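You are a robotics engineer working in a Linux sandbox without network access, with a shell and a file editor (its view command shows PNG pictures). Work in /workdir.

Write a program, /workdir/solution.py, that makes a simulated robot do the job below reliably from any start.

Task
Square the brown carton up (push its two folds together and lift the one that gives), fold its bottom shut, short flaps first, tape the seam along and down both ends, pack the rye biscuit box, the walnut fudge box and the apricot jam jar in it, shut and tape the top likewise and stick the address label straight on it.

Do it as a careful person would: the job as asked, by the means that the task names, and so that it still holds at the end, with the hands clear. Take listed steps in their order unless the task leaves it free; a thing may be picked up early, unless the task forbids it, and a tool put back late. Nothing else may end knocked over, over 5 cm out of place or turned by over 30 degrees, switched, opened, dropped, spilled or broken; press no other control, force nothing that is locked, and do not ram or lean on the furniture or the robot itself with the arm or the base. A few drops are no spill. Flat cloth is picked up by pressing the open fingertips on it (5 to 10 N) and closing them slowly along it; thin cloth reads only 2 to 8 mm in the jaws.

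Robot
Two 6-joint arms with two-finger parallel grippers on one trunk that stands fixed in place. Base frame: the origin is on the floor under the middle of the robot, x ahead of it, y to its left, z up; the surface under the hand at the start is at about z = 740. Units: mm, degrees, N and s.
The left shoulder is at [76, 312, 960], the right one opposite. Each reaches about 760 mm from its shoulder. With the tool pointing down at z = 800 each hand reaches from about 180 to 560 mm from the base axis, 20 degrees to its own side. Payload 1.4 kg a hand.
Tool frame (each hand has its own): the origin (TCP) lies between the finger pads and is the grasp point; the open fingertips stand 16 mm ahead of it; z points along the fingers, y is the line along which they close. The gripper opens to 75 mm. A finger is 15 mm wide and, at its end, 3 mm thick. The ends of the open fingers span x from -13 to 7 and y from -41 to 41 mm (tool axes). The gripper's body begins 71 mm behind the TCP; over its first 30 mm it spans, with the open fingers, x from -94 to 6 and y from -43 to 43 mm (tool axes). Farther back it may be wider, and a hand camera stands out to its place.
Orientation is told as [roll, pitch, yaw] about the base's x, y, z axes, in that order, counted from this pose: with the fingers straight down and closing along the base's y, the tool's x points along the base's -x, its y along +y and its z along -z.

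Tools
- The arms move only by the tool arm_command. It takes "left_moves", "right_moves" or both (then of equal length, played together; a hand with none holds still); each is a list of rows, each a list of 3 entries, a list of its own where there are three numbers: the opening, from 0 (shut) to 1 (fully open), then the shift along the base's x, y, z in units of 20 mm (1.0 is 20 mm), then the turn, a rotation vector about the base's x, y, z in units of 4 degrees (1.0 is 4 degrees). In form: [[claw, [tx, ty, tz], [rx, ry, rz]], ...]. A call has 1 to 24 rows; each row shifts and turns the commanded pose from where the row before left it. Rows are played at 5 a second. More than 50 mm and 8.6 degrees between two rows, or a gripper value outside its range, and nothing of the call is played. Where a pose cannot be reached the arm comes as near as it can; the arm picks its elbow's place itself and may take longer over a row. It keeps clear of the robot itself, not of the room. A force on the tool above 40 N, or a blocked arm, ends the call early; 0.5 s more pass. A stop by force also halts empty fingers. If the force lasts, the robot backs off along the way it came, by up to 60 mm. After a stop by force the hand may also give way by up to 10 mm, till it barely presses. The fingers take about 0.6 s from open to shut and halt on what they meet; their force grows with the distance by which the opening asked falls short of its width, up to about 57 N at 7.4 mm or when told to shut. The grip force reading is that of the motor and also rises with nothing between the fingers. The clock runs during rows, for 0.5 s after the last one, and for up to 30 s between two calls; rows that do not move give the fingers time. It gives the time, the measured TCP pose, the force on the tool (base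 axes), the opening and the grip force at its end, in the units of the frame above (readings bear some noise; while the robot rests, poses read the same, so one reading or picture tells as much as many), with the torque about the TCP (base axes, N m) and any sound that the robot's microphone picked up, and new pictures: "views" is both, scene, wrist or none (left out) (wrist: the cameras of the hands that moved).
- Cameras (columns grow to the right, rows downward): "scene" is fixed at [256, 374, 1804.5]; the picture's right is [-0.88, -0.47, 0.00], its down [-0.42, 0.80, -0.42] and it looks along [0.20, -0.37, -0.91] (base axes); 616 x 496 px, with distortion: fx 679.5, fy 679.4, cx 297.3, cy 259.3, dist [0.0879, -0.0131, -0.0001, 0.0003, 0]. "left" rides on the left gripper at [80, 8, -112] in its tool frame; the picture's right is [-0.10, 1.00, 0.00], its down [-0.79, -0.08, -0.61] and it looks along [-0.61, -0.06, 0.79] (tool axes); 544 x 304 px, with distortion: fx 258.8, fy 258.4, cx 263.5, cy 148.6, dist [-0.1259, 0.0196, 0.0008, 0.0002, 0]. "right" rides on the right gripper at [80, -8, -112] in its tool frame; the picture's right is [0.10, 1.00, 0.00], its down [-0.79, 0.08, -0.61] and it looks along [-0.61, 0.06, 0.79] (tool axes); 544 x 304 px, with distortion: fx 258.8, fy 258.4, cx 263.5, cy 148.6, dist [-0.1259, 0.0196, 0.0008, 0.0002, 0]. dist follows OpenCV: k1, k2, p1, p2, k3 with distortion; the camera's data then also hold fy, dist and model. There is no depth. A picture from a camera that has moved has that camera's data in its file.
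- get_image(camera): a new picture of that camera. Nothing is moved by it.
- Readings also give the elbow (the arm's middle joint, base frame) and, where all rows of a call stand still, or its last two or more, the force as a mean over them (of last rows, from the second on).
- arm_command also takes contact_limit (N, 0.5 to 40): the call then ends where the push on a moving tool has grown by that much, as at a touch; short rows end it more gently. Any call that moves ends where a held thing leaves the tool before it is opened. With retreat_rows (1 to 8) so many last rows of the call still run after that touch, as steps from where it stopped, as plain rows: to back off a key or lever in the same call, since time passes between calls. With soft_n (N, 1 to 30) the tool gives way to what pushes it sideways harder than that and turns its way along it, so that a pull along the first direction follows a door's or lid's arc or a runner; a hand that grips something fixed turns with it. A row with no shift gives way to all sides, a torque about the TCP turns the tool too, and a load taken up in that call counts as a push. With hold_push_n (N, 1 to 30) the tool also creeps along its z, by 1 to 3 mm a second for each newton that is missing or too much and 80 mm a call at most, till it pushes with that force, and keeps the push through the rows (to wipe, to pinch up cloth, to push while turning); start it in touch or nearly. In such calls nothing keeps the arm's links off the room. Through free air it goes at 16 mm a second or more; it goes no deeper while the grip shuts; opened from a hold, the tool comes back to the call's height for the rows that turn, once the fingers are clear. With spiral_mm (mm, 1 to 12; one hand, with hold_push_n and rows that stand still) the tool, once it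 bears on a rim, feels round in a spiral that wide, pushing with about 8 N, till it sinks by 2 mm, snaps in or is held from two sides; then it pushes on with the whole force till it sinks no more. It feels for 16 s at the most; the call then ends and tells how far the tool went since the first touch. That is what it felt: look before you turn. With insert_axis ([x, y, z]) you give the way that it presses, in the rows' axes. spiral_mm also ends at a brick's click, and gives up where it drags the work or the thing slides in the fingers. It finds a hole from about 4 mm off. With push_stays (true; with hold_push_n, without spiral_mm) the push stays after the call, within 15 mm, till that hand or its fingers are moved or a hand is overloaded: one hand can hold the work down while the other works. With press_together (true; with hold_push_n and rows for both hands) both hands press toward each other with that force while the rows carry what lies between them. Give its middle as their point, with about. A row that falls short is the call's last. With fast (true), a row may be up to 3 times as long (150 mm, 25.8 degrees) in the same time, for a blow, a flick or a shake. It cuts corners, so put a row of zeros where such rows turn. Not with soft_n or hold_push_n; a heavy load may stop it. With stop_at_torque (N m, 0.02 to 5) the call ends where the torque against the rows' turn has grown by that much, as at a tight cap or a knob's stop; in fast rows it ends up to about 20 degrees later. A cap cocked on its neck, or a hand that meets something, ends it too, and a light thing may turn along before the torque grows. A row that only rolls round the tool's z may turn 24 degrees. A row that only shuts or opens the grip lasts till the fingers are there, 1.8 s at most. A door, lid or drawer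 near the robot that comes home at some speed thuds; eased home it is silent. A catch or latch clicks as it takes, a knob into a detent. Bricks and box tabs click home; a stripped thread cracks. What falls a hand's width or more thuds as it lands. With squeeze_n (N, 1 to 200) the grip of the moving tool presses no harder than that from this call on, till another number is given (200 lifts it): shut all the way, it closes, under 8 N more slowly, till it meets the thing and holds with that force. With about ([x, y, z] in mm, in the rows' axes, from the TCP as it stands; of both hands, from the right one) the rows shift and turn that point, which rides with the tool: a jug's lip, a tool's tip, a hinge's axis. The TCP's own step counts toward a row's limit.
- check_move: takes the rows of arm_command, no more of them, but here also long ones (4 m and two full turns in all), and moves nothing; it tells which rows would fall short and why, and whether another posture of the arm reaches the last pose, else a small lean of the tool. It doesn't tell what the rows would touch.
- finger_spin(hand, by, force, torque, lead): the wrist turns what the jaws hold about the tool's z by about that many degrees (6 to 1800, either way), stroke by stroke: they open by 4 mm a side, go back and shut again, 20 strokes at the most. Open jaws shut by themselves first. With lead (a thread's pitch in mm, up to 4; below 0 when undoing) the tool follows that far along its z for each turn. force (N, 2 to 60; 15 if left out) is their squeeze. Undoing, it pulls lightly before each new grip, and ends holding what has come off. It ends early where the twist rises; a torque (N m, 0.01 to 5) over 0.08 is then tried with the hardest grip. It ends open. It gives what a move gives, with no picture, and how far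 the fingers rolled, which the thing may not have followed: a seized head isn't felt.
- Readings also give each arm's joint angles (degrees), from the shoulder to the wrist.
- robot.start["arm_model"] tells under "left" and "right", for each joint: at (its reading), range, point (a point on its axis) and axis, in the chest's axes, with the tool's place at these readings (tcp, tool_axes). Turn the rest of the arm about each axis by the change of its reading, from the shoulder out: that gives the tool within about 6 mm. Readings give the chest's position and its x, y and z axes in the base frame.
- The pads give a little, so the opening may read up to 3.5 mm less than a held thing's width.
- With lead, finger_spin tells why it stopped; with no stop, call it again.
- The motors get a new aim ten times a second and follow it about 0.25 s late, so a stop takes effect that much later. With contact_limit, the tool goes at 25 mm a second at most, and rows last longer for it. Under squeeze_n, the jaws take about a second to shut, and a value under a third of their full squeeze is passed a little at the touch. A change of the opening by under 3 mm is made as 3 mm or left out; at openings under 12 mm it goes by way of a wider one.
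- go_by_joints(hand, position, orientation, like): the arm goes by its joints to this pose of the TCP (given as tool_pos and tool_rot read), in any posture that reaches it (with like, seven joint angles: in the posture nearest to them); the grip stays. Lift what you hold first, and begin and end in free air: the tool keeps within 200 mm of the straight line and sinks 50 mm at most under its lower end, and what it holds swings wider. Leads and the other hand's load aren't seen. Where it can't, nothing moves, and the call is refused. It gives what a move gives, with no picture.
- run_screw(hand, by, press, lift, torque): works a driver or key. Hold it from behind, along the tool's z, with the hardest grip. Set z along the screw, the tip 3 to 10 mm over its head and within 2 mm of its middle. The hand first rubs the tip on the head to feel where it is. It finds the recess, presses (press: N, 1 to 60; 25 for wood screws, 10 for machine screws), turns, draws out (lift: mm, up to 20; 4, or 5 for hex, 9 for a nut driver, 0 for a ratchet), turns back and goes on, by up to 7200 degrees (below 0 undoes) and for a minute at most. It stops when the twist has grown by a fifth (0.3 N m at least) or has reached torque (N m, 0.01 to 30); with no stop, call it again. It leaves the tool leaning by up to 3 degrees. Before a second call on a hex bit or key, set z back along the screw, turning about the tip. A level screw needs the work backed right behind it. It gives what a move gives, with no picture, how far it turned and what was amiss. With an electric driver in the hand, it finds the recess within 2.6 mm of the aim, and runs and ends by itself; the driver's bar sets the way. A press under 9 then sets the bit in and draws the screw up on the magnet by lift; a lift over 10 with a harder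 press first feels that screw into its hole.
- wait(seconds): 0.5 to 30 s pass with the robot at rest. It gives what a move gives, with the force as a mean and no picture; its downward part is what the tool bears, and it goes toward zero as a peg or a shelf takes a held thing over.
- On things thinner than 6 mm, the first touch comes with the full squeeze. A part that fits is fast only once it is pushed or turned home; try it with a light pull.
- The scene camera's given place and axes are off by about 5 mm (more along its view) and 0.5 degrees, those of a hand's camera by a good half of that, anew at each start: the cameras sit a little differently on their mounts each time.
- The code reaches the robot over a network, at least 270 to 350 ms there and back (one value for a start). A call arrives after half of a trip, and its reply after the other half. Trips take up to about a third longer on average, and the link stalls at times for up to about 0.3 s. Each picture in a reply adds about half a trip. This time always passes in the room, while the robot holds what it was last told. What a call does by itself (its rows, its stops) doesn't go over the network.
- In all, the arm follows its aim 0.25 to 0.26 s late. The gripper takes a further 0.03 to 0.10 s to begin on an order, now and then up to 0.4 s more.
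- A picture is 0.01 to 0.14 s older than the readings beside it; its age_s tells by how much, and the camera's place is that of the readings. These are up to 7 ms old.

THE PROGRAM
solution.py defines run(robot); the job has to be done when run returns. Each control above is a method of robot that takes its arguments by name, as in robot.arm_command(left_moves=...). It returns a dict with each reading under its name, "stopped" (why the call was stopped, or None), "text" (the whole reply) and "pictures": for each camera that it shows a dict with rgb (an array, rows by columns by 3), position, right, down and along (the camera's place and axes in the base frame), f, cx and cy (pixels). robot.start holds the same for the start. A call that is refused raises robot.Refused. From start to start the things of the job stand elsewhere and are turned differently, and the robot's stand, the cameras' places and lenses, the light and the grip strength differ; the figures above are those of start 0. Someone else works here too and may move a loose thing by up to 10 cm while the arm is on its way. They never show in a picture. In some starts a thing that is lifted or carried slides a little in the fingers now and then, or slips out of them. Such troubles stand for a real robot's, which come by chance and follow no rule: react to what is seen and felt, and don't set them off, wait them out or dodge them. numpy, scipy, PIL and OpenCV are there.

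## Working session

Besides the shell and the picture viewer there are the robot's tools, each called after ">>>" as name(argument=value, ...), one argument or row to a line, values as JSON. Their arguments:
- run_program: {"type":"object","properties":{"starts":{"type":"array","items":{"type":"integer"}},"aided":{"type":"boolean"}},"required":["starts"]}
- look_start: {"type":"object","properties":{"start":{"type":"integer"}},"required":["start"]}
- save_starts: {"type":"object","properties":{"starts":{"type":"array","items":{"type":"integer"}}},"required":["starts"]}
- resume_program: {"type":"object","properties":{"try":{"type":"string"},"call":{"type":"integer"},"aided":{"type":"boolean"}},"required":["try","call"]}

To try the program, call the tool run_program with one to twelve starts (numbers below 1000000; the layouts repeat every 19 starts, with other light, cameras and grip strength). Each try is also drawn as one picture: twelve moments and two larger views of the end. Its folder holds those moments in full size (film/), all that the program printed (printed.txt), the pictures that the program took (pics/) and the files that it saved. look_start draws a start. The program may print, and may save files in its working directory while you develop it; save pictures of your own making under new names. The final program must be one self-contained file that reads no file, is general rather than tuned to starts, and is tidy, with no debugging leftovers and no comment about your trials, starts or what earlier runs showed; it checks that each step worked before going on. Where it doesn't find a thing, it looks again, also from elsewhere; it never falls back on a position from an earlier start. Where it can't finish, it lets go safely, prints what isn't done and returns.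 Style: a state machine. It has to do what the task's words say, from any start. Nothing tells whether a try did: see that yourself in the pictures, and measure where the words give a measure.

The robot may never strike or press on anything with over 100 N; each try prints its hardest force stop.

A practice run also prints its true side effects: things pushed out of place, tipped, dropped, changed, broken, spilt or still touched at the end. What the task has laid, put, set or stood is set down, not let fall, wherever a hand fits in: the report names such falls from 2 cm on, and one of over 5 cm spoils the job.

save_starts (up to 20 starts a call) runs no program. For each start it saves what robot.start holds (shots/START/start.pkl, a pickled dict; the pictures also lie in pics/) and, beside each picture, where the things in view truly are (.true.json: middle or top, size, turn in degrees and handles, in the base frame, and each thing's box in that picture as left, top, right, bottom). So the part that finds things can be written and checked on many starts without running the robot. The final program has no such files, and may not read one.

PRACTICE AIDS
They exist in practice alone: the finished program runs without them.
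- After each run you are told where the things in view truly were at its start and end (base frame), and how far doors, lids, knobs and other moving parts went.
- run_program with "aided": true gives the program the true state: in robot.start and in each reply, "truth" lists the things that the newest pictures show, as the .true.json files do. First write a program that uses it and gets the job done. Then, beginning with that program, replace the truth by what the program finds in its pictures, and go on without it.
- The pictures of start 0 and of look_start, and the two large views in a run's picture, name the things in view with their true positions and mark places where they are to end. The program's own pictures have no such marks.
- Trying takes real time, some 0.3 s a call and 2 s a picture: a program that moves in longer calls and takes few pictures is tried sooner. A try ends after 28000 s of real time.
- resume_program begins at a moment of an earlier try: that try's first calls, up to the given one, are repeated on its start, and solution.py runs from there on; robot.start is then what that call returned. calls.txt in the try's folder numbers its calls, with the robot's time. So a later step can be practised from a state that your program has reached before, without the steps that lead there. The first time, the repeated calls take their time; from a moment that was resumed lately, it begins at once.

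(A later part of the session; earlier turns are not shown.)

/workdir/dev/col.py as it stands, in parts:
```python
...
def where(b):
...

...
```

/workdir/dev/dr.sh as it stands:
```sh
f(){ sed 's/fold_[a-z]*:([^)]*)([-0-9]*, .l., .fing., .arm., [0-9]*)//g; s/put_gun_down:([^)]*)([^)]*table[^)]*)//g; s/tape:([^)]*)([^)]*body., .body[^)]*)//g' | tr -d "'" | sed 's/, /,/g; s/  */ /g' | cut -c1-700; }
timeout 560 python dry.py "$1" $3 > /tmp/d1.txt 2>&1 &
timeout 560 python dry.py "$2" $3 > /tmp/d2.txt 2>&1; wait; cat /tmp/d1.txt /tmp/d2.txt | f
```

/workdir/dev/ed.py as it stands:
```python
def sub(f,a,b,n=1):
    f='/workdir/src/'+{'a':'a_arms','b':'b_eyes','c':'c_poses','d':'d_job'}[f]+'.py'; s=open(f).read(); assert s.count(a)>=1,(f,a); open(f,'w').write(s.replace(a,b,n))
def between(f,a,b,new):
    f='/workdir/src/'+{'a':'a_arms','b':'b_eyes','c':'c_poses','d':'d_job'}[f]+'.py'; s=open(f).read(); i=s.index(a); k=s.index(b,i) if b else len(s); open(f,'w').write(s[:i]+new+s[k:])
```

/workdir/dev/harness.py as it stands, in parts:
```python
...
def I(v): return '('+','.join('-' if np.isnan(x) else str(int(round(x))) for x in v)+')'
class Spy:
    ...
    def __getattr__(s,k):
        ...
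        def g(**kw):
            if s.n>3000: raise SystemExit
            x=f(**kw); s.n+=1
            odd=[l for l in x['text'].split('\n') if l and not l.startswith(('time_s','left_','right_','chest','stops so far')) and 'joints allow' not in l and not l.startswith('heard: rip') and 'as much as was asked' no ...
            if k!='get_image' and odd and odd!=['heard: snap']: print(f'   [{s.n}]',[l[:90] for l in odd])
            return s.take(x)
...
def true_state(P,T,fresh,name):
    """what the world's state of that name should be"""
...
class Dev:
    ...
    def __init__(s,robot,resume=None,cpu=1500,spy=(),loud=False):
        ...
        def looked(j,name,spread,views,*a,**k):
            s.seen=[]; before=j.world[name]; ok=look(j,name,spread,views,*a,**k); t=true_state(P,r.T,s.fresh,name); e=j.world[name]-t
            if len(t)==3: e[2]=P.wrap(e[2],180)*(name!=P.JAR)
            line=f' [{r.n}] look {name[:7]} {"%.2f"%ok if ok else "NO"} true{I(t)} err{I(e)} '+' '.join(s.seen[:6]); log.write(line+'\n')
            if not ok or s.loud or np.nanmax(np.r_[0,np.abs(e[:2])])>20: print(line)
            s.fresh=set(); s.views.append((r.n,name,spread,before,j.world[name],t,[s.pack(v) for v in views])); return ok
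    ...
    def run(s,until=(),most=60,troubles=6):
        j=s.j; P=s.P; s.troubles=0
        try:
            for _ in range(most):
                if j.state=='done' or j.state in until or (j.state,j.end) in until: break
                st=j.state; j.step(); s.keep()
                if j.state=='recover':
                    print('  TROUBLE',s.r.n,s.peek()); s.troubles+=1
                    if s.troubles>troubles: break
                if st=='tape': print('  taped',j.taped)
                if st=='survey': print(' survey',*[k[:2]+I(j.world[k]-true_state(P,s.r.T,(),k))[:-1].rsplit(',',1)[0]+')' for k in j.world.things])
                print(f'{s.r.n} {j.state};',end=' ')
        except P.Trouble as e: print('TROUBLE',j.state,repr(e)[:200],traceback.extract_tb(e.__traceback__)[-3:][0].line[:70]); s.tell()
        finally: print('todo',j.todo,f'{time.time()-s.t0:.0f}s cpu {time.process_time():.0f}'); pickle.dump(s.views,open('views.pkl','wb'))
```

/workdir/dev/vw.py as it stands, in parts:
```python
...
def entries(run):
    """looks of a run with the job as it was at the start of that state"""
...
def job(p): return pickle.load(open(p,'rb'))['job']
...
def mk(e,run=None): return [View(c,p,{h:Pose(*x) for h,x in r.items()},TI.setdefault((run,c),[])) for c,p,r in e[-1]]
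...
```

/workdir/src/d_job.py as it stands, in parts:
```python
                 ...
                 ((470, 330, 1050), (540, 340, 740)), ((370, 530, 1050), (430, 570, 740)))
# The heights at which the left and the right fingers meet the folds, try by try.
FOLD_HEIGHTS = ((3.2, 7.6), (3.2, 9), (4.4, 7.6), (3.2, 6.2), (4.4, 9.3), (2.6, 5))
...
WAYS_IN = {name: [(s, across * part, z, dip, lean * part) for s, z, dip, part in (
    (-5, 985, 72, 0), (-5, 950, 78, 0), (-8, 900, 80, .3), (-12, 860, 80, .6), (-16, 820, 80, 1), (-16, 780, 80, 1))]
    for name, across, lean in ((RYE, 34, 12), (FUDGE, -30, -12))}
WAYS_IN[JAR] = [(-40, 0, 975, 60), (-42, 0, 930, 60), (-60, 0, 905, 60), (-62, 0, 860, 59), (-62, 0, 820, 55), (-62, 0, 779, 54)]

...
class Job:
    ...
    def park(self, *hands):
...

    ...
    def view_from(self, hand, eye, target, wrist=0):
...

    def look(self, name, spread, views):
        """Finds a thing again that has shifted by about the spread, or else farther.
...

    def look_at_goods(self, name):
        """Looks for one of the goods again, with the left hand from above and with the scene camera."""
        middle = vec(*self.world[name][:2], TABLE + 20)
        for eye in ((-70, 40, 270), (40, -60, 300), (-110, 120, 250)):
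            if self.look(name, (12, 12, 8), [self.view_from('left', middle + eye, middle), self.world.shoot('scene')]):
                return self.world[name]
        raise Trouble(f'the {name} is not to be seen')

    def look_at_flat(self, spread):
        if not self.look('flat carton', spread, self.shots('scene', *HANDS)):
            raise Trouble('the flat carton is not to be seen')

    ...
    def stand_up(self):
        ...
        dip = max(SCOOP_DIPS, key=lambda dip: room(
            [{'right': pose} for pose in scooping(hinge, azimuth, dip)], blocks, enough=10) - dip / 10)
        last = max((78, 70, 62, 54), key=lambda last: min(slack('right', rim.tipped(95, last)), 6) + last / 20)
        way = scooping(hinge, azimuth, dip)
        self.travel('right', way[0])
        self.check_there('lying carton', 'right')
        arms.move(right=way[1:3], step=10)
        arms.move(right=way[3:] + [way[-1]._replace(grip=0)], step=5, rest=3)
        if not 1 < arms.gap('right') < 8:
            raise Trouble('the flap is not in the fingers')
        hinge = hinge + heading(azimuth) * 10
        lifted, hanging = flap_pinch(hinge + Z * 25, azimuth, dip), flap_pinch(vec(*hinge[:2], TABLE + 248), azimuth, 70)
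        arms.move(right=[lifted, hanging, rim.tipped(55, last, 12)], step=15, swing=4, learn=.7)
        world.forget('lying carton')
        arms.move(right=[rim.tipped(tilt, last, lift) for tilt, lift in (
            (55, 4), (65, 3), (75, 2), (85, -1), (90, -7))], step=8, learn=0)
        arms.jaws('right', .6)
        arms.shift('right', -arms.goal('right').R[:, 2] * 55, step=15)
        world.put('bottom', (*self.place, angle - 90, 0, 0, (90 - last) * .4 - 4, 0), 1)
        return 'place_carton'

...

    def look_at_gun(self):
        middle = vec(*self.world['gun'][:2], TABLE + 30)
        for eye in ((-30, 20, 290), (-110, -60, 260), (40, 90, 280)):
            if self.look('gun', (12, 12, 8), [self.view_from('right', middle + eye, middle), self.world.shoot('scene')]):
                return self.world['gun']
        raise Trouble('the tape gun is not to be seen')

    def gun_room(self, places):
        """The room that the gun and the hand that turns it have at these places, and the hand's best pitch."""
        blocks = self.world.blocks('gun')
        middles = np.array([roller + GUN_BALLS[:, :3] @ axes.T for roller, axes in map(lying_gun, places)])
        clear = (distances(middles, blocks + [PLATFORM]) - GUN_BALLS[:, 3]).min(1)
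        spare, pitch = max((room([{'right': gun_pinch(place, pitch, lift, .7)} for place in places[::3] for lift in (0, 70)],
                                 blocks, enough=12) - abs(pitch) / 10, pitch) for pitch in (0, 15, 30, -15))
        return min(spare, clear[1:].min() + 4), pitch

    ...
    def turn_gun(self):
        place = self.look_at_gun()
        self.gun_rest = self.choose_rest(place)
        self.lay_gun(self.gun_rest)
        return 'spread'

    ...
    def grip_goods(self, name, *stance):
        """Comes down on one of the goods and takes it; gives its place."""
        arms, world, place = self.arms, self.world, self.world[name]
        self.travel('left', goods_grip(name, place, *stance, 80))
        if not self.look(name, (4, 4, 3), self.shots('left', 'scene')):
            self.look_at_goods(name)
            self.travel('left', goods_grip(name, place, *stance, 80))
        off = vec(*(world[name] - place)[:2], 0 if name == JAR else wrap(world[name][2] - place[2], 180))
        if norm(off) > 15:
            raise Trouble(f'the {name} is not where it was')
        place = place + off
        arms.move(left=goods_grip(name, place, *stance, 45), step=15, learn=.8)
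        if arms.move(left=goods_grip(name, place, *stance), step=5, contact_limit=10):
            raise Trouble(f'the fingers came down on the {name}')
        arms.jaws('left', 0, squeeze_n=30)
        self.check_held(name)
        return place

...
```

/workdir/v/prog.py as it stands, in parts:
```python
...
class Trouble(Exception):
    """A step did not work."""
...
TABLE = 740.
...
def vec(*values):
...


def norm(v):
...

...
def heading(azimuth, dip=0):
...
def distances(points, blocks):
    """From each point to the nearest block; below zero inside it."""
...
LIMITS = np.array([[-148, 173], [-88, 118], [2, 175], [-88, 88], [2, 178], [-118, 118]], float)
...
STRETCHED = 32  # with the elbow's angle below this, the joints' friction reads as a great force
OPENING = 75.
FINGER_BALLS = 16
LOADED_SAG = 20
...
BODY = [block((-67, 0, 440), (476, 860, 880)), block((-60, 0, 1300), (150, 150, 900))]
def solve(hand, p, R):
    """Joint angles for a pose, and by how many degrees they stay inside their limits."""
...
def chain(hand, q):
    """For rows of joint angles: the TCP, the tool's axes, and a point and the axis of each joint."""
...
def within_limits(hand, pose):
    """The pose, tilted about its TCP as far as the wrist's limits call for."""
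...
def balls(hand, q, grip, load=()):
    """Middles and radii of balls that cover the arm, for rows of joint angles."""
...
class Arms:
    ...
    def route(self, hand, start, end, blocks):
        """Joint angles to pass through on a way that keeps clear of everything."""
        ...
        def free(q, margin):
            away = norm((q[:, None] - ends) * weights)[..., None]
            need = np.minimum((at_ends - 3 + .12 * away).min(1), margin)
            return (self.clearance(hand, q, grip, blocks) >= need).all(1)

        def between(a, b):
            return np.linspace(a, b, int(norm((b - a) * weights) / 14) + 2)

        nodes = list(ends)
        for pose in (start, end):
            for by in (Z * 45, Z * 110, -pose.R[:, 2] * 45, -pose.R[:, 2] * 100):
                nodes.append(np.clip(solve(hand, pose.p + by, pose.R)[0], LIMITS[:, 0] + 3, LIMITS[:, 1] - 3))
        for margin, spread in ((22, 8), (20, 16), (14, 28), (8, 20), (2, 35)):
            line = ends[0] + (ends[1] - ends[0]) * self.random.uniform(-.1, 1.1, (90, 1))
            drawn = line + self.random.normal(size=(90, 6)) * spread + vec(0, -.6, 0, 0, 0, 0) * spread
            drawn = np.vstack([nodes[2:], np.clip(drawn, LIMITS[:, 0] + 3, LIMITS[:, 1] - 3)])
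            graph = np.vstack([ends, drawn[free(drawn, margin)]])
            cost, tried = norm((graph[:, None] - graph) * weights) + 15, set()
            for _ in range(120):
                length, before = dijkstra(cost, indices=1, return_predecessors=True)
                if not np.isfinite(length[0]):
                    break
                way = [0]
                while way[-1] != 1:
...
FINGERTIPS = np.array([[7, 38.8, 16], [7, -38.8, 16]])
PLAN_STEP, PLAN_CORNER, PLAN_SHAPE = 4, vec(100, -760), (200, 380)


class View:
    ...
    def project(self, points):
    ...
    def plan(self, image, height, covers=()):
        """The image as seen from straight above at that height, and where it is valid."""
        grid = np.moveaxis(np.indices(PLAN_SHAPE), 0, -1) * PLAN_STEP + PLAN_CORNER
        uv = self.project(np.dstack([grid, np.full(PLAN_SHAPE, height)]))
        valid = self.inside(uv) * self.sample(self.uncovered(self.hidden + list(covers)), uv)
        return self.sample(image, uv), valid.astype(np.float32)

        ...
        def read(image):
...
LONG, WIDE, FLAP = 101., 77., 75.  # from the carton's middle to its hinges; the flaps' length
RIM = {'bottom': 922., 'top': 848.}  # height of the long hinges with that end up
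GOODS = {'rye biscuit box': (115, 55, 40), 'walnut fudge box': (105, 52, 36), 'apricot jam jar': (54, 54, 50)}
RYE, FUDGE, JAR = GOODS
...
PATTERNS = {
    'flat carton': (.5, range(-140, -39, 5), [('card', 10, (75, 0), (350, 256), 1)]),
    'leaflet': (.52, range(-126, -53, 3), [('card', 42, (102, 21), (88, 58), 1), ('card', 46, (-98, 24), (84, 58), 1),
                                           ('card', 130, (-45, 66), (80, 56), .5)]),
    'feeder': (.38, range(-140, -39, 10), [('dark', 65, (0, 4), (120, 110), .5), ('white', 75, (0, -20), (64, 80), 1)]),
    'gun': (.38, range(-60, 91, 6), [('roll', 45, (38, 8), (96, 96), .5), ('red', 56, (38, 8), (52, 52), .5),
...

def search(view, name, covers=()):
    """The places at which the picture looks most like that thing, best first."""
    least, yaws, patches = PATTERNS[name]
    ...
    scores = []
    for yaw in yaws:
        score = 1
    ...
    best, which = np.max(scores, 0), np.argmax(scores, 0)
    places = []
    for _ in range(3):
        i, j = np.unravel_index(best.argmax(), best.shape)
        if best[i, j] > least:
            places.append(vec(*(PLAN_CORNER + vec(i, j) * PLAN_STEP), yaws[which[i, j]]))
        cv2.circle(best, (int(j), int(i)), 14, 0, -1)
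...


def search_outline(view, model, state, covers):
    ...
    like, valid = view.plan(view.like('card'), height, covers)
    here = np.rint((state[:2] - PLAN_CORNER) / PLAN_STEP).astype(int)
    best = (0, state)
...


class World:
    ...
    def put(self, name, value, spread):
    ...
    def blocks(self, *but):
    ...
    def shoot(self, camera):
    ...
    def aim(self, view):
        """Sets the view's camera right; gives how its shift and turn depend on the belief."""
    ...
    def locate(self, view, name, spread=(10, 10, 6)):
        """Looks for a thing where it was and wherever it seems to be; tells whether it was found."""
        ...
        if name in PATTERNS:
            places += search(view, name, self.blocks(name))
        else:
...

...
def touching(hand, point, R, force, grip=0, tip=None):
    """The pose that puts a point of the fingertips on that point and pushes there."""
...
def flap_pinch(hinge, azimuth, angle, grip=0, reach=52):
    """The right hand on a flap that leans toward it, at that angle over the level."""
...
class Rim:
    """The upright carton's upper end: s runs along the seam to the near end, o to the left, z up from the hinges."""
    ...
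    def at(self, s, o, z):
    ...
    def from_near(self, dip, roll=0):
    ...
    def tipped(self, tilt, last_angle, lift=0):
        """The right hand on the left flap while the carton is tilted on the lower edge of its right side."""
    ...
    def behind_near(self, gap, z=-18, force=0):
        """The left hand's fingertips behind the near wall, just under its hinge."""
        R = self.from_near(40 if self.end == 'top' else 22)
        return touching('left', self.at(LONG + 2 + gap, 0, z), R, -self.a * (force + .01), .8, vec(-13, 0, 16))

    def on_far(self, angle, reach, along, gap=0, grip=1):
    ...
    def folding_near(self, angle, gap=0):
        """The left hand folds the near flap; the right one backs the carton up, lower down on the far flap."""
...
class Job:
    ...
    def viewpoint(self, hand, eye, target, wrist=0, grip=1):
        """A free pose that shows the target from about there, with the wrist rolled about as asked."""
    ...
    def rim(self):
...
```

View /workdir/v/a.png

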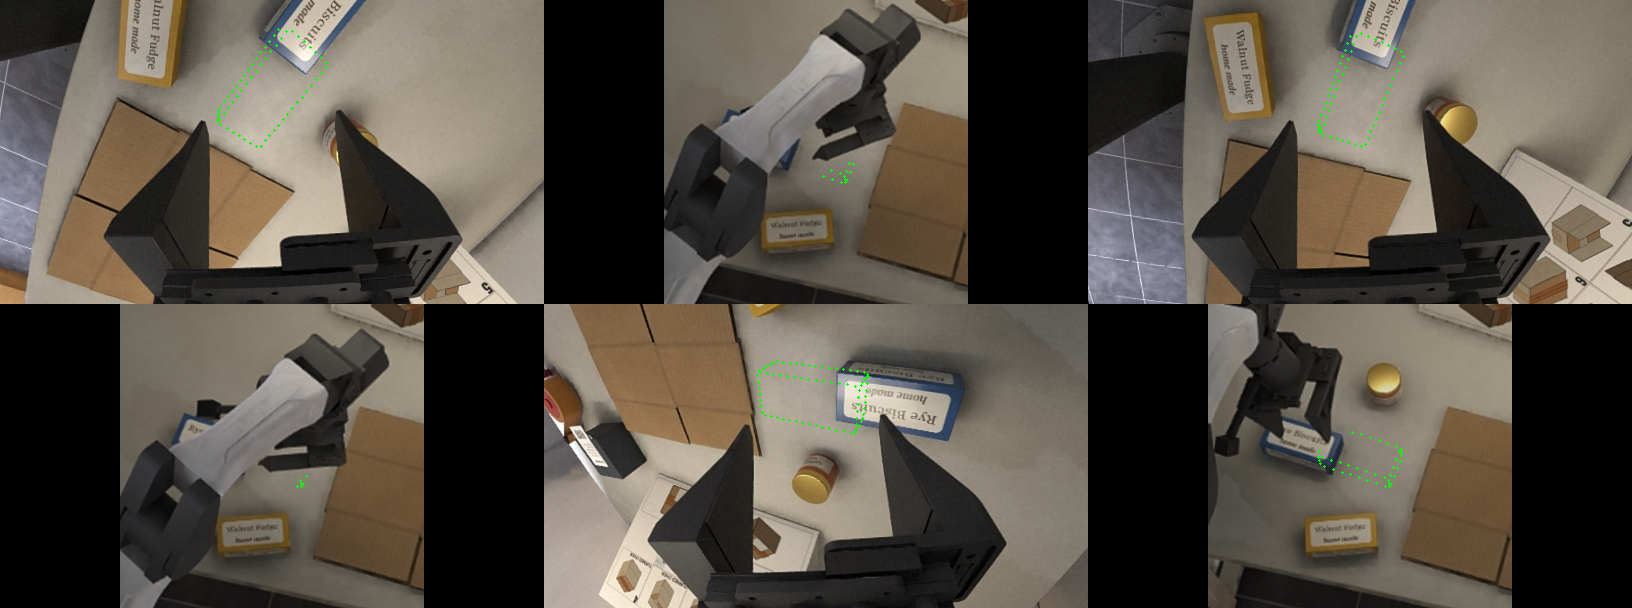

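```bash
cd /workdir/dev; head -c 700 ../runs/141_start114/printed.txt; echo; sed -n 17,32p ../runs/141_start114/log.txt | cut -c1-170; cat > t1.py <<'EOF'
from vw import *
import prog as P
for run,name,ns in (('141_start114',RYE,(47,50,53)),('141_start99',JAR,(461,464,467,470,493))):
  for e,p in entries(run):
    if e[0] in ns and e[1]==name:
        W=job(p).world
        for v in mk(e,run):
            W.put(name,e[3],1); W.aim(v); old=PATTERNS[name]
            out=[]
            for least in (.05,.1,.15,.2,.25,.3,.35,.4,.45,.5):
                PATTERNS[name]=(least,*old[1:]); r=search(v,name,W.blocks(name)); out.append(len(r))
                if least==.05: first=r
            PATTERNS[name]=old
            print(run,e[0],v.camera,out,[I(x) for x in first],I(e[5]))
EOF
timeout 200 python t1.py
```

```text
 survey fl(12,3) fe(14,4) gu(15,3) ry(10,2) wa(11,0) ap(8,3)
38 make_room;  [44] look rye bis NO true(479,267,-96) err(10,-90,0) l0/35 s0/2 s0/2 l0/35 l0/35 s0/2
 [47] look rye bis NO true(479,267,-96) err(10,-90,0) l4/54 s0/13 s0/13 l4/54 l4/53 s0/13
 [50] look rye bis NO true(479,267,-96) err(10,-90,0) l6/61 s0/7 s0/6 l6/61 l5/61 s0/8
 [53] look rye bis NO true(479,267,-96) err(10,-90,0) l2/78 s7/35 s2/38 l4/78 l5/75 s0/38
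make_room: the rye biscuit box is not to be seen
  TROUBLE 53 
54 recover; 57 find_carton;  [65] look lying c NO true(464,-26,-94,-,-) err(12,3,1,-,-) s25/180 l44/207 r14/110 l60/193 r21/103 s25/254
65 make_room;  [68] look rye bis NO true(479,267,-96) err(10,-90,0) l3/5
39 make_room t114 |l (459,176,907) e(-1,0,1) F(-3,2,-1) g75 
 [41] look rye bis 0.40 true(474,175,-97) err(15,2,1) l25/64 s4/13 s6/11 l25/64 l22/64 s4/13
42 make_room t120 |l (483,136,847) e(-1,2,-1) F(-3,0,0) g75 
 [44] look rye bis NO true(479,267,-96) err(10,-90,0) l0/35 s0/2 s0/2 l0/35 l0/35 s0/2
45 make_room t125 |l (466,175,907) e(1,-1,0) F(-3,1,-1) g75 
 [47] look rye bis NO true(479,267,-96) err(10,-90,0) l4/54 s0/13 s0/13 l4/54 l4/53 s0/13
48 make_room t129 |l (458,174,925) e(0,0,-1) F(4,-2,1) g75 
 [50] look rye bis NO true(479,267,-96) err(10,-90,0) l6/61 s0/7 s0/6 l6/61 l5/61 s0/8
51 make_room t135 |l (452,244,906) e(0,1,0) F(-2,-1,0) g75 
 [53] look rye bis NO true(479,267,-96) err(10,-90,0) l2/78 s7/35 s2/38 l4/78 l5/75 s0/38
55 recover t139 |l (452,244,906) e(0,0,0) F(0,0,0) g75 
56 recover t140 |l (456,261,946) e(1,0,-1) F(1,0,-1) g75 
57 recover t142 |l (454,261,1021) e(0,-1,-1) F(3,1,2) g75 
58 find_cart t146 |l (271,520,955) e(1,0,0) F(0,0,1) g75 
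60 find_cart t150 |l (386,135,1004) e(-2,1,1) F(-4,2,-2) g75 
62 find_cart t155 |r (382,-71,1005) e(-1,-1,1) F(-1,-2,0) g75 
141_start114 47 left [3, 3, 3, 3, 3, 3, 3, 3, 3, 3] ['(288,-100,-90)', '(292,-156,-90)', '(284,-44,-80)'] (479,267,-96)
141_start114 47 scene [1, 0, 0, 0, 0, 0, 0, 0, 0, 0] ['(576,544,-90)'] (479,267,-96)
141_start114 50 left [3, 3, 1, 0, 0, 0, 0, 0, 0, 0] ['(488,224,-90)', '(244,-136,-90)', '(252,-80,-120)'] (479,267,-96)
141_start114 50 scene [3, 1, 0, 0, 0, 0, 0, 0, 0, 0] ['(480,364,-30)', '(528,332,-60)', '(580,544,-90)'] (479,267,-96)
141_start114 53 left [3, 3, 3, 1, 1, 1, 0, 0, 0, 0] ['(484,268,-90)', '(492,212,-40)', '(492,324,-130)'] (479,267,-96)
141_start114 53 scene [3, 2, 1, 1, 1, 0, 0, 0, 0, 0] ['(480,264,-100)', '(468,196,-180)', '(484,320,-80)'] (479,267,-96)
141_start99 461 left [0, 0, 0, 0, 0, 0, 0, 0, 0, 0] [] (412,551,-72)
141_start99 461 scene [2, 2, 1, 0, 0, 0, 0, 0, 0, 0] ['(464,-308,0)', '(524,-292,0)'] (412,551,-72)
141_start99 464 left [1, 1, 1, 1, 1, 1, 0, 0, 0, 0] ['(444,532,0)'] (412,551,-72)
141_start99 464 scene [2, 2, 2, 0, 0, 0, 0, 0, 0, 0] ['(464,-308,0)', '(524,-292,0)'] (412,551,-72)
141_start99 467 left [1, 1, 1, 1, 1, 1, 1, 1, 0, 0] ['(440,524,0)'] (412,551,-72)
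141_start99 467 scene [3, 3, 3, 1, 1, 1, 1, 1, 1, 0] ['(432,520,0)', '(524,-292,0)', '(464,-308,0)'] (412,551,-72)
141_start99 470 left [1, 1, 1, 1, 1, 0, 0, 0, 0, 0] ['(408,536,0)'] (412,551,-72)
141_start99 470 scene [3, 3, 3, 0, 0, 0, 0, 0, 0, 0] ['(420,512,0)', '(464,-308,0)', '(524,-292,0)'] (412,551,-72)
141_start99 493 left [1, 1, 1, 1, 1, 1, 1, 1, 0, 0] ['(440,528,0)'] (412,551,-72)
141_start99 493 scene [3, 3, 3, 1, 1, 1, 1, 1, 1, 0] ['(432,520,0)', '(520,-288,0)', '(464,-308,0)'] (412,551,-72)
```

```bash
cd /workdir/runs; grep -n "^22[3-9]\|^218\|^219" 141_start99/log.txt | cut -c1-200; sed -n 222,229p 141_start99/calls.txt | cut -c1-420; grep -h -o "would meet[^;)]*" 141_start*/calls.txt 136_start*/calls.txt | sort | uniq -c; grep -n "^21[0-9] " 141_start103/log.txt | cut -c1-200;  sed -n 212,213p 141_start103/calls.txt | cut -c1-500
```

```text
149:218 spread t521 |l (10,59,117) e(1,2,-3) F(2,0,-2) g0 |r (17,-57,121) e(0,2,1) F(2,-3,-2) g0 
150:219 fold_shor t525 |r (-49,-145,92) e(0,1,-2) F(4,-1,-2) g75 
153:224 fold_shor t535 |l (239,58,-51) e(0,0,0) F(-6,1,4) g60 
154:226 recover t537 |l (239,58,-51) e(0,0,0) F(-1,1,0) g75 
155:227 recover t538 |l (239,58,-47) e(0,0,0) F(-3,0,-1) g75 
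156:228 recover t541 |l (258,67,60) e(8,2,-2) F(1,-1,-2) g75 
157:229 recover t543 |r (-49,-142,91) e(0,1,-1) F(1,0,0) g75 
222 529.9 s get_image
223 530.4 s get_image
224 535.0 s arm_command
225 535.4 s get_image
226 537.3 s arm_command
227 538.4 s arm_command
228 541.3 s arm_command
229 542.8 s arm_command
139:210 fold_shor t525 |l (62,0,41) e(1,-3,-3) F(7,0,2) g60 |r (-69,-5,68) e(-15,4,-3) F(-6,1,-1) g75 
140:211 fold_shor t527 |l (46,-2,8) e(-13,-6,7) F(0,1,4) g60 |r (-73,-6,70) e(-7,2,-2) F(0,0,-1) g75 
141:212 fold_shor t532 |l (131,-2,-13) e(0,0,0) F(1,-1,1) g60 
142:213 fold_shor t533 |r (-95,-7,78) e(-1,1,-1) F(-2,2,1) g75 
143:214 fold_shor t535 |l (131,-2,-14) e(0,0,0) F(1,-1,1) g60 |r (-95,-7,77) e(0,0,0) F(-1,1,0) g38 
144:215 fold_shor t536 |l (131,-2,-14) e(0,0,0) F(2,0,1) g60 |r (-88,-7,76) e(0,0,0) F(-3,3,0) g38 
145:216 fold_shor t537 |l (131,-2,-14) e(0,0,0) F(1,0,2) g60 |r (-81,-7,76) e(0,0,0) F(-1,1,0) g38 
146:217 fold_shor t539 |l (132,-2,-15) e(0,0,0) F(1,0,2) g60 |r (-51,-2,66) e(0,0,0) F(-4,0,5) g38 
147:218 fold_shor t541 |l (132,-2,-15) e(0,0,0) F(2,-1,0) g60 |r (-40,-4,58) e(0,0,0) F(-2,-1,4) g38 
148:219 fold_shor t545 |l (78,8,58) e(-4,-3,11) F(-1,-1,0) g6 |r (-20,-43,3) e(12,-8,-6) F(1,-2,2) g38 
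212 531.5 s arm_command
213 533.2 s arm_command
```

```bash
cd /workdir/dev; cat > t1.py <<'EOF'
from vw import *
import prog as P, glob
j=job(glob.glob('/workdir/runs/141_start99/state_218_*')[0]); A=j.arms; rim=j.rim(); print(I(j.world['bottom']))
B=j.world.blocks()
rp=j.viewpoint('right',rim.at(-40,-260,170),rim.at(0,0,-10)); lp=j.viewpoint('left',rim.at(230,170,170),rim.at(0,0,-10))
A.pose=lambda h:rp if h=='right' else lp
goal=within_limits('left',rim.folding_near(0,24)['left'])
print(solve('left',*lp[:2]),solve('left',*goal[:2]))
for k in range(6):
    way=A.route('left',lp,goal,B); q=np.vstack([np.linspace(a,b,30) for a,b in zip(way,way[1:])]); m,r=balls('left',q,1)
    d=distances(m,BODY)-r; i=np.unravel_index(d.argmin(),d.shape); p=chain('left',way)[0]
    print(len(way),round(d.min()),i[1],[I((x-rim.middle)@rim.axes) for x in p],round((distances(m,B)-r).min()))
for place in ((410,22,150),(410,5,144),(416,-10,144),(435,48,153),(454,40,150)):
    for end in RIM:
        k=Rim(end,*place); o=''
        for dip in (22,28,34,40,46):
            R=k.from_near(dip); res=[]
            for gap,z,f in ((12,-18,0),(0,-18,6),(12,35,0)):
                p=touching('left',k.at(LONG+2+gap,0,z),R,-k.a*(f+.01),.8,vec(-13,0,16)); q,s=solve('left',p.p,p.R); m,r=balls('left',q,.8); res.append((s,(distances(m,BODY)-r).min()))
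            o+=f' {dip}:'+I(np.min(res,0))
        print(place,end,o)
EOF
timeout 200 python t1.py
```

```text
(432,39,154,-1,-3,0,-8,-8)
(array([-8.7, 26.6, 86.3, 84.9, 30.1,  0.6]), np.float64(3.115904803341209)) (array([ 49. , -34.5, 154.3,  -6.2, 111.1,   9. ]), np.float64(20.66510156199422))
4 42 48 ['(122,123,98)', '(189,32,82)', '(186,44,-2)', '(145,0,53)'] 20
3 42 48 ['(122,123,98)', '(207,13,18)', '(145,0,53)'] 20
4 29 31 ['(122,123,98)', '(209,55,49)', '(250,55,-62)', '(145,0,53)'] 20
4 42 31 ['(122,123,98)', '(152,80,96)', '(186,63,6)', '(145,0,53)'] 20
4 35 3 ['(122,123,98)', '(161,60,99)', '(217,10,-32)', '(145,0,53)'] 20
4 42 48 ['(122,123,98)', '(150,57,79)', '(173,56,34)', '(145,0,53)'] 20
(410, 22, 150) bottom  22:(7,-11) 28:(13,-13) 34:(19,-1) 40:(26,15) 46:(32,31)
(410, 22, 150) top  22:(2,-11) 28:(6,-13) 34:(10,-15) 40:(16,-14) 46:(22,-13)
(410, 5, 144) bottom  22:(8,5) 28:(14,3) 34:(20,8) 40:(26,21) 46:(33,36)
(410, 5, 144) top  22:(3,5) 28:(7,3) 34:(11,2) 40:(17,2) 46:(23,4)
(416, -10, 144) bottom  22:(11,11) 28:(17,9) 34:(23,13) 40:(29,24) 46:(36,39)
(416, -10, 144) top  22:(7,11) 28:(10,9) 34:(15,8) 40:(20,8) 46:(26,10)
(435, 48, 153) bottom  22:(8,7) 28:(14,5) 34:(20,10) 40:(26,22) 46:(32,37)
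(435, 48, 153) top  22:(3,7) 28:(6,5) 34:(11,3) 40:(16,4) 46:(22,5)
(454, 40, 150) bottom  22:(11,33) 28:(16,31) 34:(23,33) 40:(29,41) 46:(36,42)
(454, 40, 150) top  22:(6,27) 28:(10,31) 34:(15,29) 40:(20,30) 46:(26,31)
```

```bash
cd /workdir/runs; for d in 141_start*; do echo -n "${d##*start}: "; awk '$2=="pack" || $2=="pick_good"' $d/log.txt | grep -E "\|l \(-?[0-9]+,-?[0-9]+,-(4|5|6|7|8)[0-9]\)" | grep pack | sed -E 's/.*\|l \(-?[0-9]+,-?[0-9]+,(-[0-9]+)\) e\([^)]*\) F\(-?[0-9]+,-?[0-9]+,(-?[0-9]+)\) g([0-9]+).*/\1:F\2/' | tr '\n' ' '; echo; done; grep -n "pick_good" 141_start110/log.txt | head -8 | cut -c1-150;  grep -n "pick_good" 141_start113/log.txt | head -6 | cut -c1-150; grep "look rye" 141_start113/log.txt 141_start110/log.txt | cut -c1-170
```

```text
100: -66:F3 -67:F2 -66:F3 -66:F2 -67:F2 -67:F1 
101: -65:F4 -68:F1 -67:F3 -68:F4 -69:F3 -70:F2 
102: -65:F2 -67:F3 -67:F3 -68:F3 -67:F2 -67:F0 
103: -66:F2 -66:F2 -64:F3 -64:F3 -68:F2 -68:F1 
104: -65:F1 -66:F1 -65:F3 -67:F4 -68:F6 -69:F2 
105: -64:F5 -65:F5 -63:F5 -65:F4 -68:F2 -68:F2 
106: -60:F10 -64:F4 -65:F4 -67:F3 -67:F5 -68:F2 
107: -66:F3 -67:F2 -64:F5 -66:F5 -66:F3 -68:F1 
110: -65:F3 -67:F3 -65:F3 -67:F4 -67:F3 -67:F1 
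113: -65:F4 -67:F2 -66:F5 -65:F0 -68:F2 -68:F0 
114: 
99: -64:F3 -66:F2 -66:F3 -67:F2 -67:F2 -67:F2 
247:353 pick_good t830 |r (-141,-538,104) e(0,4,-3) F(3,1,-2) g75 
248:354 pick_good t833 |l (121,281,55) e(-3,-2,-4) F(4,-1,0) g75 
250:357 pick_good t837 |l (89,252,-5) e(-1,-1,-5) F(2,0,-1) g75 
252:360 pick_good t840 |l (90,251,-33) e(-1,-1,-2) F(0,0,2) g75 
253:361 pick_good t843 |l (89,252,-80) e(-1,-1,-2) F(1,0,1) g75 
254:362 pick_good t845 |l (90,251,-80) e(-1,-2,-3) F(0,0,2) g54 
255:363 pick_good t847 |l (89,250,6) e(-2,-2,-6) F(-4,2,-1) g54 
261:370 pick_good t870 |l (231,230,53) e(-1,-1,-4) F(-1,2,0) g75 
248:344 pick_good t782 |r (-170,-558,105) e(-2,0,-2) F(2,0,-2) g75 
249:345 pick_good t786 |l (232,309,52) e(0,2,-3) F(0,1,0) g75 
251:348 pick_good t793 |l (176,246,-3) e(1,0,-3) F(-2,2,-1) g75 
253:351 pick_good t795 |l (175,247,-33) e(0,1,-1) F(1,0,1) g75 
254:352 pick_good t798 |l (175,247,-80) e(0,1,-1) F(1,1,2) g75 
255:353 pick_good t802 |l (175,247,-81) e(0,1,-3) F(1,0,1) g0 
141_start113/log.txt: [347] look rye bis 0.55 true(407,386,-98) err(3,0,-1) l27/64 s26/42
141_start113/log.txt: [350] look rye bis 1.00 true(407,386,-98) err(3,1,-1) l36/36 s0/0
141_start113/log.txt: [360] look rye bis 0.50 true(462,464,-98) err(-2,0,1) l3/64 s1/44 s0/42 l3/64 l12/66 s8/45
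141_start113/log.txt: [363] look rye bis 0.66 true(462,464,-98) err(-1,1,0) l35/35 s14/39
141_start110/log.txt: [356] look rye bis 0.42 true(504,308,-102) err(-3,11,1) l23/64 s4/4
141_start110/log.txt: [359] look rye bis 1.00 true(504,308,-102) err(-5,10,1) l38/38 s0/0
```

```bash
cd /workdir/runs; for s in 103 110 105 106; do echo == $s; grep "stand_up\|look lying" 141_start$s/log.txt | sed -n '2,12p' | cut -c1-250 | sed "s/'//g"; done; grep -n "tape" 141_start104/log.txt | sed -n '22,42p' | cut -c1-170
```

```text
== 103
104 stand_up t277 |r (246,-12,958) e(1,0,-1) F(0,2,0) g75  ## at(143,-5,742) tilt0 {left wall: 92, back wall: 88, right wall: 92} up(-2,48,76)
 [107] look lying c 0.48 true(353,50,-89,92,0) err(2,1,0,0,2) s45/101 r124/262
108 stand_up t282 |r (225,51,962) e(1,1,-1) F(0,-3,-2) g64  ## at(59,-13,742) tilt0 {left wall: 92, back wall: 88, right wall: 92} up(41,-25,76)
112 stand_up t286 |r (251,50,905) e(2,0,1) F(-1,2,2) g64  ## at(59,-13,742) tilt0 {left wall: 92, back wall: 88, right wall: 92} up(41,-25,76)
116 stand_up t294 |r (271,51,939) e(5,0,5) F(0,-1,0) g8  ## at(38,3,747) tilt5 {left wall: 90, back wall: 90, right wall: 90, back bottom : -16} up(34,-21,81)
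 [129] look lying c NO true(384,54,-91,-,-) err(-29,-3,2,-,-) s35/300 l17/153 r0/124 l34/118 r18/126 s0/263
 [129] look lying c 0.61 true(384,54,-91,-,-) err(1,0,1,-,-) s54/302 l25/137 r17/104 l42/128 r58/184 s61/204
 [129] look lying c 0.61 true(384,54,-91,-,-) err(1,0,1,-,-) s111/194 l91/151 r85/159 l98/149 r94/160 s114/194
130 stand_up t356 |r (280,-2,962) e(0,-1,-1) F(-1,-3,-1) g75  ## at(35,7,742) tilt0 {left wall: 90, back wall: 90, right wall: 90}
 [133] look lying c 0.42 true(384,54,-91,90,-4) err(1,0,0,0,-1) s44/92 r105/260 r102/262 s42/92 s44/92 r105/261
134 stand_up t365 |r (250,55,965) e(0,-2,0) F(0,-3,-1) g64  ## at(35,7,742) tilt0 {left wall: 90, back wall: 90, right wall: 90}
== 110
112 stand_up t276 |r (290,-44,958) e(1,0,-1) F(-1,-3,0) g75  ## at(151,7,742) tilt0 {right wall: 92, left wall: 92, back wall: 88} up(-4,48,76)
 [115] look lying c 0.53 true(409,-51,-123,92,0) err(3,9,3,0,1) s78/132 r142/266
116 stand_up t281 |r (301,27,962) e(1,0,-1) F(2,2,2) g64  ## at(-14,-76,742) tilt0 {right wall: 92, left wall: 92, back wall: 88}
120 stand_up t285 |r (321,13,901) e(-1,0,-3) F(1,4,1) g64  ## at(-14,-76,742) tilt0 {right wall: 92, left wall: 92, back wall: 88}
123 stand_up t292 |r (331,2,942) e(-5,-2,8) F(-11,7,12) g9  ## at(-25,-76,750) tilt5 {right wall: 89, back bottom : -20, left wall: 89, back wall: 91}
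 [136] look lying c 0.59 true(413,-52,-123,-,-) err(2,9,2,-,-) s38/289 l25/225 r0/131 l49/209 r0/127 s20/285
 [136] look lying c 0.59 true(413,-52,-123,-,-) err(2,9,1,-,-) s112/227 l171/321 r55/56
 [136] look lying c 0.57 true(413,-52,-123,-,-) err(1,9,1,-,-) s117/200 l164/321 r55/56
137 stand_up t342 |r (346,-76,951) e(-2,0,-3) F(0,0,-2) g75  ## at(-18,-75,742) tilt0 {right wall: 88, back bottom : -7, back wall: 92, left wall: 88}
 [140] look lying c 0.52 true(413,-52,-123,88,-7) err(1,9,1,0,-2) s101/169 r76/193
141 stand_up t348 |r (300,26,961) e(-1,1,-2) F(-1,-4,-1) g64  ## at(-18,-75,742) tilt0 {right wall: 88, back bottom : -7, left wall: 88, back wall: 92}
== 105
78 stand_up t216 |r (415,-153,962) e(3,-3,0) F(4,2,1) g75  ## at(108,3,742) tilt0 {right wall: 92, back wall: 88, left wall: 92} up(1,47,76)
 [81] look lying c 0.51 true(481,-51,-80,92,0) err(9,5,0,-1,0) s107/156 r132/288
82 stand_up t223 |r (359,-70,965) e(2,-2,0) F(2,2,-1) g64  ## at(-76,-40,742) tilt0 {right wall: 92, back wall: 88, left wall: 92} up(36,-30,76)
86 stand_up t227 |r (384,-66,906) e(3,-3,1) F(-1,-1,1) g64  ## at(-76,-40,742) tilt0 {right wall: 92, back wall: 88, left wall: 92} up(36,-30,76)
89 stand_up t234 |r (404,-57,939) e(7,2,11) F(0,-2,3) g3  ## at(-91,-28,742) tilt0 {right wall: 93, back wall: 87, back bottom : -37, left wall: 93} up(36,-29,76)
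91 stand_up t240 |r (400,-35,1037) e(3,4,0) F(3,2,2) g3  ## at(-17,-106,820) tilt40 {right wall: 102, back wall: 78, back bottom : -29, left wall: 102} up(0,13,89)
93 stand_up t246 |r (474,93,984) e(12,22,22) F(-3,-2,11) g3  ## at(-19,-42,868) tilt90 {right wall: 103, back wall: 77, front top fl: 9, back bottom : 27, left wall: 103}
95 stand_up t248 |r (462,76,966) e(0,5,3) F(3,4,5) g44  ## at(-20,-83,869) tilt90 {right wall: 94, back wall: 86, back bottom : 5, left wall: 94} up(13,74,47)
97 stand_up t250 |r (450,57,1010) e(-2,2,-4) F(-1,1,-2) g45  ## at(-20,-87,869) tilt89 {right wall: 92, back wall: 88, back bottom : 6, left wall: 92} up(15,74,48)
== 106
78 stand_up t224 |r (266,-20,954) e(1,2,-1) F(-1,-1,0) g75  ## at(108,0,742) tilt0 {left wall: 92, back wall: 88, right wall: 92} up(-1,47,76)
 [81] look lying c 0.54 true(360,23,-110,92,0) err(-7,-4,-1,0,2) s86/136 r80/187
82 stand_up t230 |r (232,68,962) e(1,1,0) F(0,-4,-1) g64  ## at(65,-37,742) tilt0 {left wall: 92, back wall: 88, right wall: 92}
86 stand_up t234 |r (256,59,902) e(1,1,-2) F(1,4,0) g64  ## at(65,-37,742) tilt0 {left wall: 92, back wall: 88, right wall: 92}
90 stand_up t248 |r (276,50,940) e(5,-2,6) F(-1,0,3) g7  ## at(45,-30,744) tilt2 {left wall: 91, back wall: 89, right wall: 91, back bottom : -33}
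93 stand_up t256 |r (400,-40,1038) e(2,2,1) F(3,3,4) g2  ## at(24,-126,835) tilt51 {front top fl: 7, left wall: 80, back wall: 100, back bottom : -19}
95 stand_up t262 |r (472,87,981) e(9,15,19) F(-3,-4,12) g2  ## at(25,-43,869) tilt90 {back top fla: 10, left wall: 80, back wall: 100, back bottom : 25} up(2,77,47)
97 stand_up t265 |r (474,89,987) e(0,0,0) F(-3,-3,-2) g45  ## at(23,-56,869) tilt90 {left wall: 80, back wall: 100} up(4,76,47)
99 stand_up t267 |r (450,55,1008) e(-12,-14,-29) F(2,3,0) g45  ## at(25,-76,869) tilt89 {left wall: 80, back wall: 100, back bottom : 4} up(3,76,49)
334:449 tape t1060 |r (-137,2,229) e(2,-7,-20) F(1,-1,-3) g22 
335:450 tape t1061 |r (-133,5,206) e(3,-7,-20) F(-1,0,-2) g22 
337:454 tape t1064 |r (-130,7,172) e(3,-7,-20) F(-1,0,-2) g22 
338:455 tape t1066 |r (-124,9,136) e(3,-6,-13) F(1,-3,3) g22 
339:456 tape t1070 |r (-105,6,137) e(-31,-2,0) F(-10,4,-5) g22 rip
340:457 tape t1072 |r (-104,4,153) e(-30,-3,-3) F(-8,1,-7) g22 rip
341:458 tape t1076 |r (-101,2,202) e(2,-6,-17) F(-1,3,-4) g22 rip
342:459 tape t1080 |r (-67,10,197) e(-6,3,20) F(0,0,4) g22 rip
343:460 tape t1082 |r (-27,7,197) e(-5,4,21) F(-3,2,4) g22 rip
344:461 tape t1087 |l (23,64,57) e(0,1,-3) F(-4,2,0) g0 
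345:462 tape t1090 |l (27,67,13) e(-10,-10,18) F(1,3,18) g0 
346:463 tape t1093 |r (38,6,199) e(-4,3,17) F(-1,3,4) g22 rip
347:464 tape t1096 |r (121,4,189) e(-4,1,16) F(-1,-1,4) g22 rip
348:465 tape t1101 |r (239,2,133) e(-1,-4,-8) F(-1,-2,-3) g22 rip
349:466 tape t1105 |r (255,8,101) e(19,2,-9) F(5,-2,-1) g22 rip
350:467 tape t1106 |r (255,9,84) e(19,1,-7) F(7,-1,-3) g22 
351:468 tape t1111 |r (182,12,125) e(19,0,-5) F(9,1,-2) g22 snap, snap
352:469 tape t1113 |r (228,2,115) e(1,-6,-14) F(0,0,-3) g22 
353:470 tape t1116 |l (36,148,53) e(-1,0,-1) F(5,-3,0) g0 
354:471 tape t1120 |l (418,316,104) e(-1,2,-3) F(0,-1,0) g75 
355:472 tape t1122 |r (203,5,238) e(0,-6,-17) F(0,-1,-7) g22 
```

```bash
cd /workdir/dev; cat > e.py <<'EOF'
from ed import *
between('d',"    def look_at_goods(self, name):\n","    def look_at_flat(","""    def look_for(self, name):
        \"\"\"Finds a loose thing again, with a hand from above and with the scene camera.\"\"\"
        world, hand = self.world, 'left' if name in GOODS else 'right'
        for attempt, eye in enumerate(EYES[hand] * 2):
            aside = heading(self.arms.random.uniform(0, 360)) * 80 * (attempt >= 3)
            middle = vec(*world[name][:2], TABLE + 25) + aside
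            if self.look(name, (12, 12, 8), [self.view_from(hand, middle + eye, middle), world.shoot('scene')]):
                return world[name]
            self.park(hand)
            world.locate(world.shoot('scene'), name)
        raise Trouble(f'the {name} is not to be seen')

""")
between('d',"    def look_at_gun(self):\n","    def gun_room(","")
f='/workdir/src/d_job.py'; s=open(f).read()
s=s.replace("self.look_at_gun()","self.look_for('gun')").replace("self.look_at_goods(name)","self.look_for(name)")
open(f,'w').write(s)
sub('d',"# The heights at which the left","""# Where a hand's camera looks from to find one thing again, counted from that thing.
EYES = {'left': ((-70, 40, 265), (40, -60, 295), (-110, 120, 245)),
        'right': ((-30, 20, 295), (-110, -60, 265), (40, 90, 285))}
# The heights at which the left""")
sub('b','''def search(view, name, covers=()):
    """The places at which the picture looks most like that thing, best first."""''','''def search(view, name, covers=(), was=None):
    """The places at which the picture looks most like that thing, best first; less will do near where it was."""''')
sub('b',"""    places = []
    for _ in range(3):
""","""    if was is not None:
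        best = best * np.where(norm(PLAN - was[:2]) < 140, 2.2, 1)
    places = []
    for _ in range(3):
""")
sub('b',"places.append(vec(*(PLAN_CORNER + vec(i, j) * PLAN_STEP), yaws[which[i, j]]))","places.append(vec(*PLAN[i, j], yaws[which[i, j]]))")
sub('b',"""        grid = np.moveaxis(np.indices(PLAN_SHAPE), 0, -1) * PLAN_STEP + PLAN_CORNER
        uv = self.project(np.dstack([grid, np.full(PLAN_SHAPE, height)]))
""","""        uv = self.project(np.dstack([PLAN, np.full(PLAN.shape[:2], height)]))
""")
sub('b',"PLAN_STEP, PLAN_CORNER, PLAN_SHAPE = 4, vec(100, -760), (200, 380)\n","PLAN_STEP = 4\nPLAN = np.moveaxis(np.mgrid[100:900:PLAN_STEP, -760:760:PLAN_STEP], 0, -1)  # the table as a grid of places\n")
sub('b',"(state[:2] - PLAN_CORNER)","(state[:2] - PLAN[0, 0])")
sub('b',"places += search(view, name, self.blocks(name))","places += search(view, name, self.blocks(name), *places)")
sub('a',"""        nodes = list(ends)
        for pose in (start, end):
            for by in (Z * 45, Z * 110, -pose.R[:, 2] * 45, -pose.R[:, 2] * 100):
                nodes.append(np.clip(solve(hand, pose.p + by, pose.R)[0], LIMITS[:, 0] + 3, LIMITS[:, 1] - 3))
""","""        low, high = LIMITS[:, 0] + 3, LIMITS[:, 1] - 3
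        high[2] = max(FOLDED, *ends[:, 2])
        nearby = [solve(hand, pose.p + by, pose.R)[0] for pose in (start, end)
                  for by in (Z * 45, Z * 110, -pose.R[:, 2] * 45, -pose.R[:, 2] * 100)]
""")
sub('a',"drawn = np.vstack([nodes[2:], np.clip(drawn, LIMITS[:, 0] + 3, LIMITS[:, 1] - 3)])","drawn = np.clip(np.vstack([nearby, drawn]), low, high)")
sub('a',"OPENING = 75.\n","FOLDED = 158  # with it above this, the hand comes near its own shoulder\nOPENING = 75.\n")
sub('c',"""        R = self.from_near(40 if self.end == 'top' else 22)
        return touching('left', self.at(LONG + 2 + gap, 0, z), R, -self.a * (force + .01), .8, vec(-13, 0, 16))
""","""        point = self.at(LONG + 2 + gap, 0, z)
        return touching('left', point, self.from_near(40), -self.a * (force + .01), .8, vec(-13, 0, 16))
""")
sub('d',"        if not 1 < arms.gap('right') < 8:\n            raise Trouble('the flap is not","        if not 1 < arms.gap('right') < 14:\n            raise Trouble('the flap is not")
sub('d',"flap_pinch(vec(*hinge[:2], TABLE + 248), azimuth, 70)","flap_pinch(vec(*hinge[:2], TABLE + 265), azimuth, 66)")
sub('d',"rim.tipped(55, last, 12)], step=15","rim.tipped(55, last, 28)], step=15")
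sub('d',"(-16, 780, 80, 1))]","(-16, 777, 80, 1))]")
sub('d',"(-62, 0, 779, 54)]","(-62, 0, 777, 54)]")
s=open('harness.py').read()
s=s.replace("[l[:90] for l in odd])","[(l[:6]+l[l.index('would meet'):] if 'would meet' in l else l)[:90] for l in odd])").replace(" and 'as much as was asked' not in l]"," and 'as much as was asked' not in l and not ('left the tool' in l and 'right hand' in l and kw.get('right_moves',[[1]])[-1][0]==0 and x['right_finger_gap']<10 and x['right_finger_gap']>1)]")
s=s.replace("if not ok or s.loud or np.nanmax(np.r_[0,np.abs(e[:2])])>20: print(line)","if s.loud or (not ok and j.state not in('square','find_carton')) or ok and np.nanmax(np.r_[0,np.abs(e[:2])])>30: print(line[:100])")
s=s.replace("                if st=='tape': print('  taped',j.taped)\n","                if st=='tape' and not j.taped: print('  not whole',end=' ')\n")
s=s.replace("                if st=='survey': print(' survey',*[k[:2]+I(j.world[k]-true_state(P,s.r.T,(),k))[:-1].rsplit(',',1)[0]+')' for k in j.world.things])\n                print(f'{s.r.n} {j.state};',end=' ')\n","                s.states.write(f'{s.r.n} {j.state}; '); s.states.flush()\n                if s.loud or j.state in('true_up','refold','set_upright','recover','square'): print(f'{s.r.n} {j.state};',end=' ')\n")
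s=s.replace("j=s.j; P=s.P; s.troubles=0","j=s.j; P=s.P; s.troubles=0; s.states=open('states.txt','w')")
open('harness.py','w').write(s)
EOF
python e.py; grep -n "PLAN_" ../src/*.py | cut -c1-140; grep -n "look_at_g" *.py | cut -c1-60;  bash dr.sh "range(0,19,2)" "range(1,19,2)" | sed -E 's/ [rwa]\([-0-9,]*\)[0-9]*//g; s/stop:\([^)]*\)\([^)]*\)//'
```

```text
../src/b_eyes.py:18:PLAN_STEP = 4
../src/b_eyes.py:19:PLAN = np.moveaxis(np.mgrid[100:900:PLAN_STEP, -760:760:PLAN_STEP], 0, -1)  # the table as a grid of places
../src/b_eyes.py:331:    half = int(max(norm(np.abs(mid) + vec(*size) / 2) for *_, mid, size, _ in patches) / PLAN_STEP) + 8
../src/b_eyes.py:332:    grid = np.moveaxis(np.mgrid[-half:half + 1, -half:half + 1], 0, -1) * PLAN_STEP
../src/b_eyes.py:359:    here = np.rint((state[:2] - PLAN[0, 0]) / PLAN_STEP).astype(int)
../src/b_eyes.py:369:            turned[:2] += (vec(*np.unravel_index(match.argmax(), match.shape)) - 32) * PLAN_STEP
e.py:2:between('d',"    def look_at_goods(self, name):\n"," 
e.py:15:between('d',"    def look_at_gun(self):\n","    def 
e.py:17:s=s.replace("self.look_at_gun()","self.look_for('gun
0 0 [454. 40. 150.] 3422 pick_goods:(1,l,6,1828)(41,l,fing,table,1819)  (0,0,0)
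2 0 [435. 15. 148.5] 3301  (0,0,0)
4 0 [435. 48. 153.] 3487 tape:(13,r,6,1142)(-1,l,upper,arm,1324) turn_over:(8,l,4,1491)(1,r,cam,feeder,1620)  (-11,31,-19)
6 0 [435. 40. 150.] 3364  (0,0,0)
8 0 [410. 22. 150.] 3503 tape:(16,l,4,1328)(-11,r,wrist,body,1270) fold_short:(16,l,3,2283)(-17,l,cam,body,2279)  (35,50,-10)
10 0 [435. 15. 148.5] 3219  (0,0,0)
12 0 [448. 32. 150.] 3346 (-45,8,-28)
14 0 [416. -10. 144.] 3636 make_room:(8,l,4,170)(-5,l,fing,body,70) (49,89,-17)
16 0 [435. 15. 148.5] 3333 make_room:(16,r,4,29)(1,r,fing,feeder,83)  (-4,-31,11)
18 0 [429. 55. 150.] 3336 overbend:(15,l,4,193)(-1,r,fing,feeder,124) tape:(9,r,6,946)(0,r,wrist,body,1126)  (0,0,0)
1 0 [410. 5. 144.] 3508 tape:(16,l,4,1335)(-1,r,wrist,body,1277) pick_goods:(15,l,4,1897)(2,l,fing,body,1925)  (22,95,24)
3 0 [435. 15. 148.5] 3224  (0,0,0)
5 0 [410. 5. 144.] 3497 tape:(14,r,6,1120)(1,r,wrist,body,1300)  (30,37,10)
7 0 [435. 15. 148.5] 3360  (0,0,0)
9 0 [435. 32. 150.] 3452 stand_up:(0,r,4,452)(42,l,upper,body,403)  (-17,36,-16)
11 0 [435. 15. 148.5] 3222  (0,0,0)
13 0 [435. 22. 150.] 3282 stand_up:(1,r,4,296)(21,r,fing,body,259)  (0,0,0)
15 0 [435. 15. 148.5] 3239  (0,0,0)
17 0 [435. 40. 150.] 3381  (-4,-5,6)
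```

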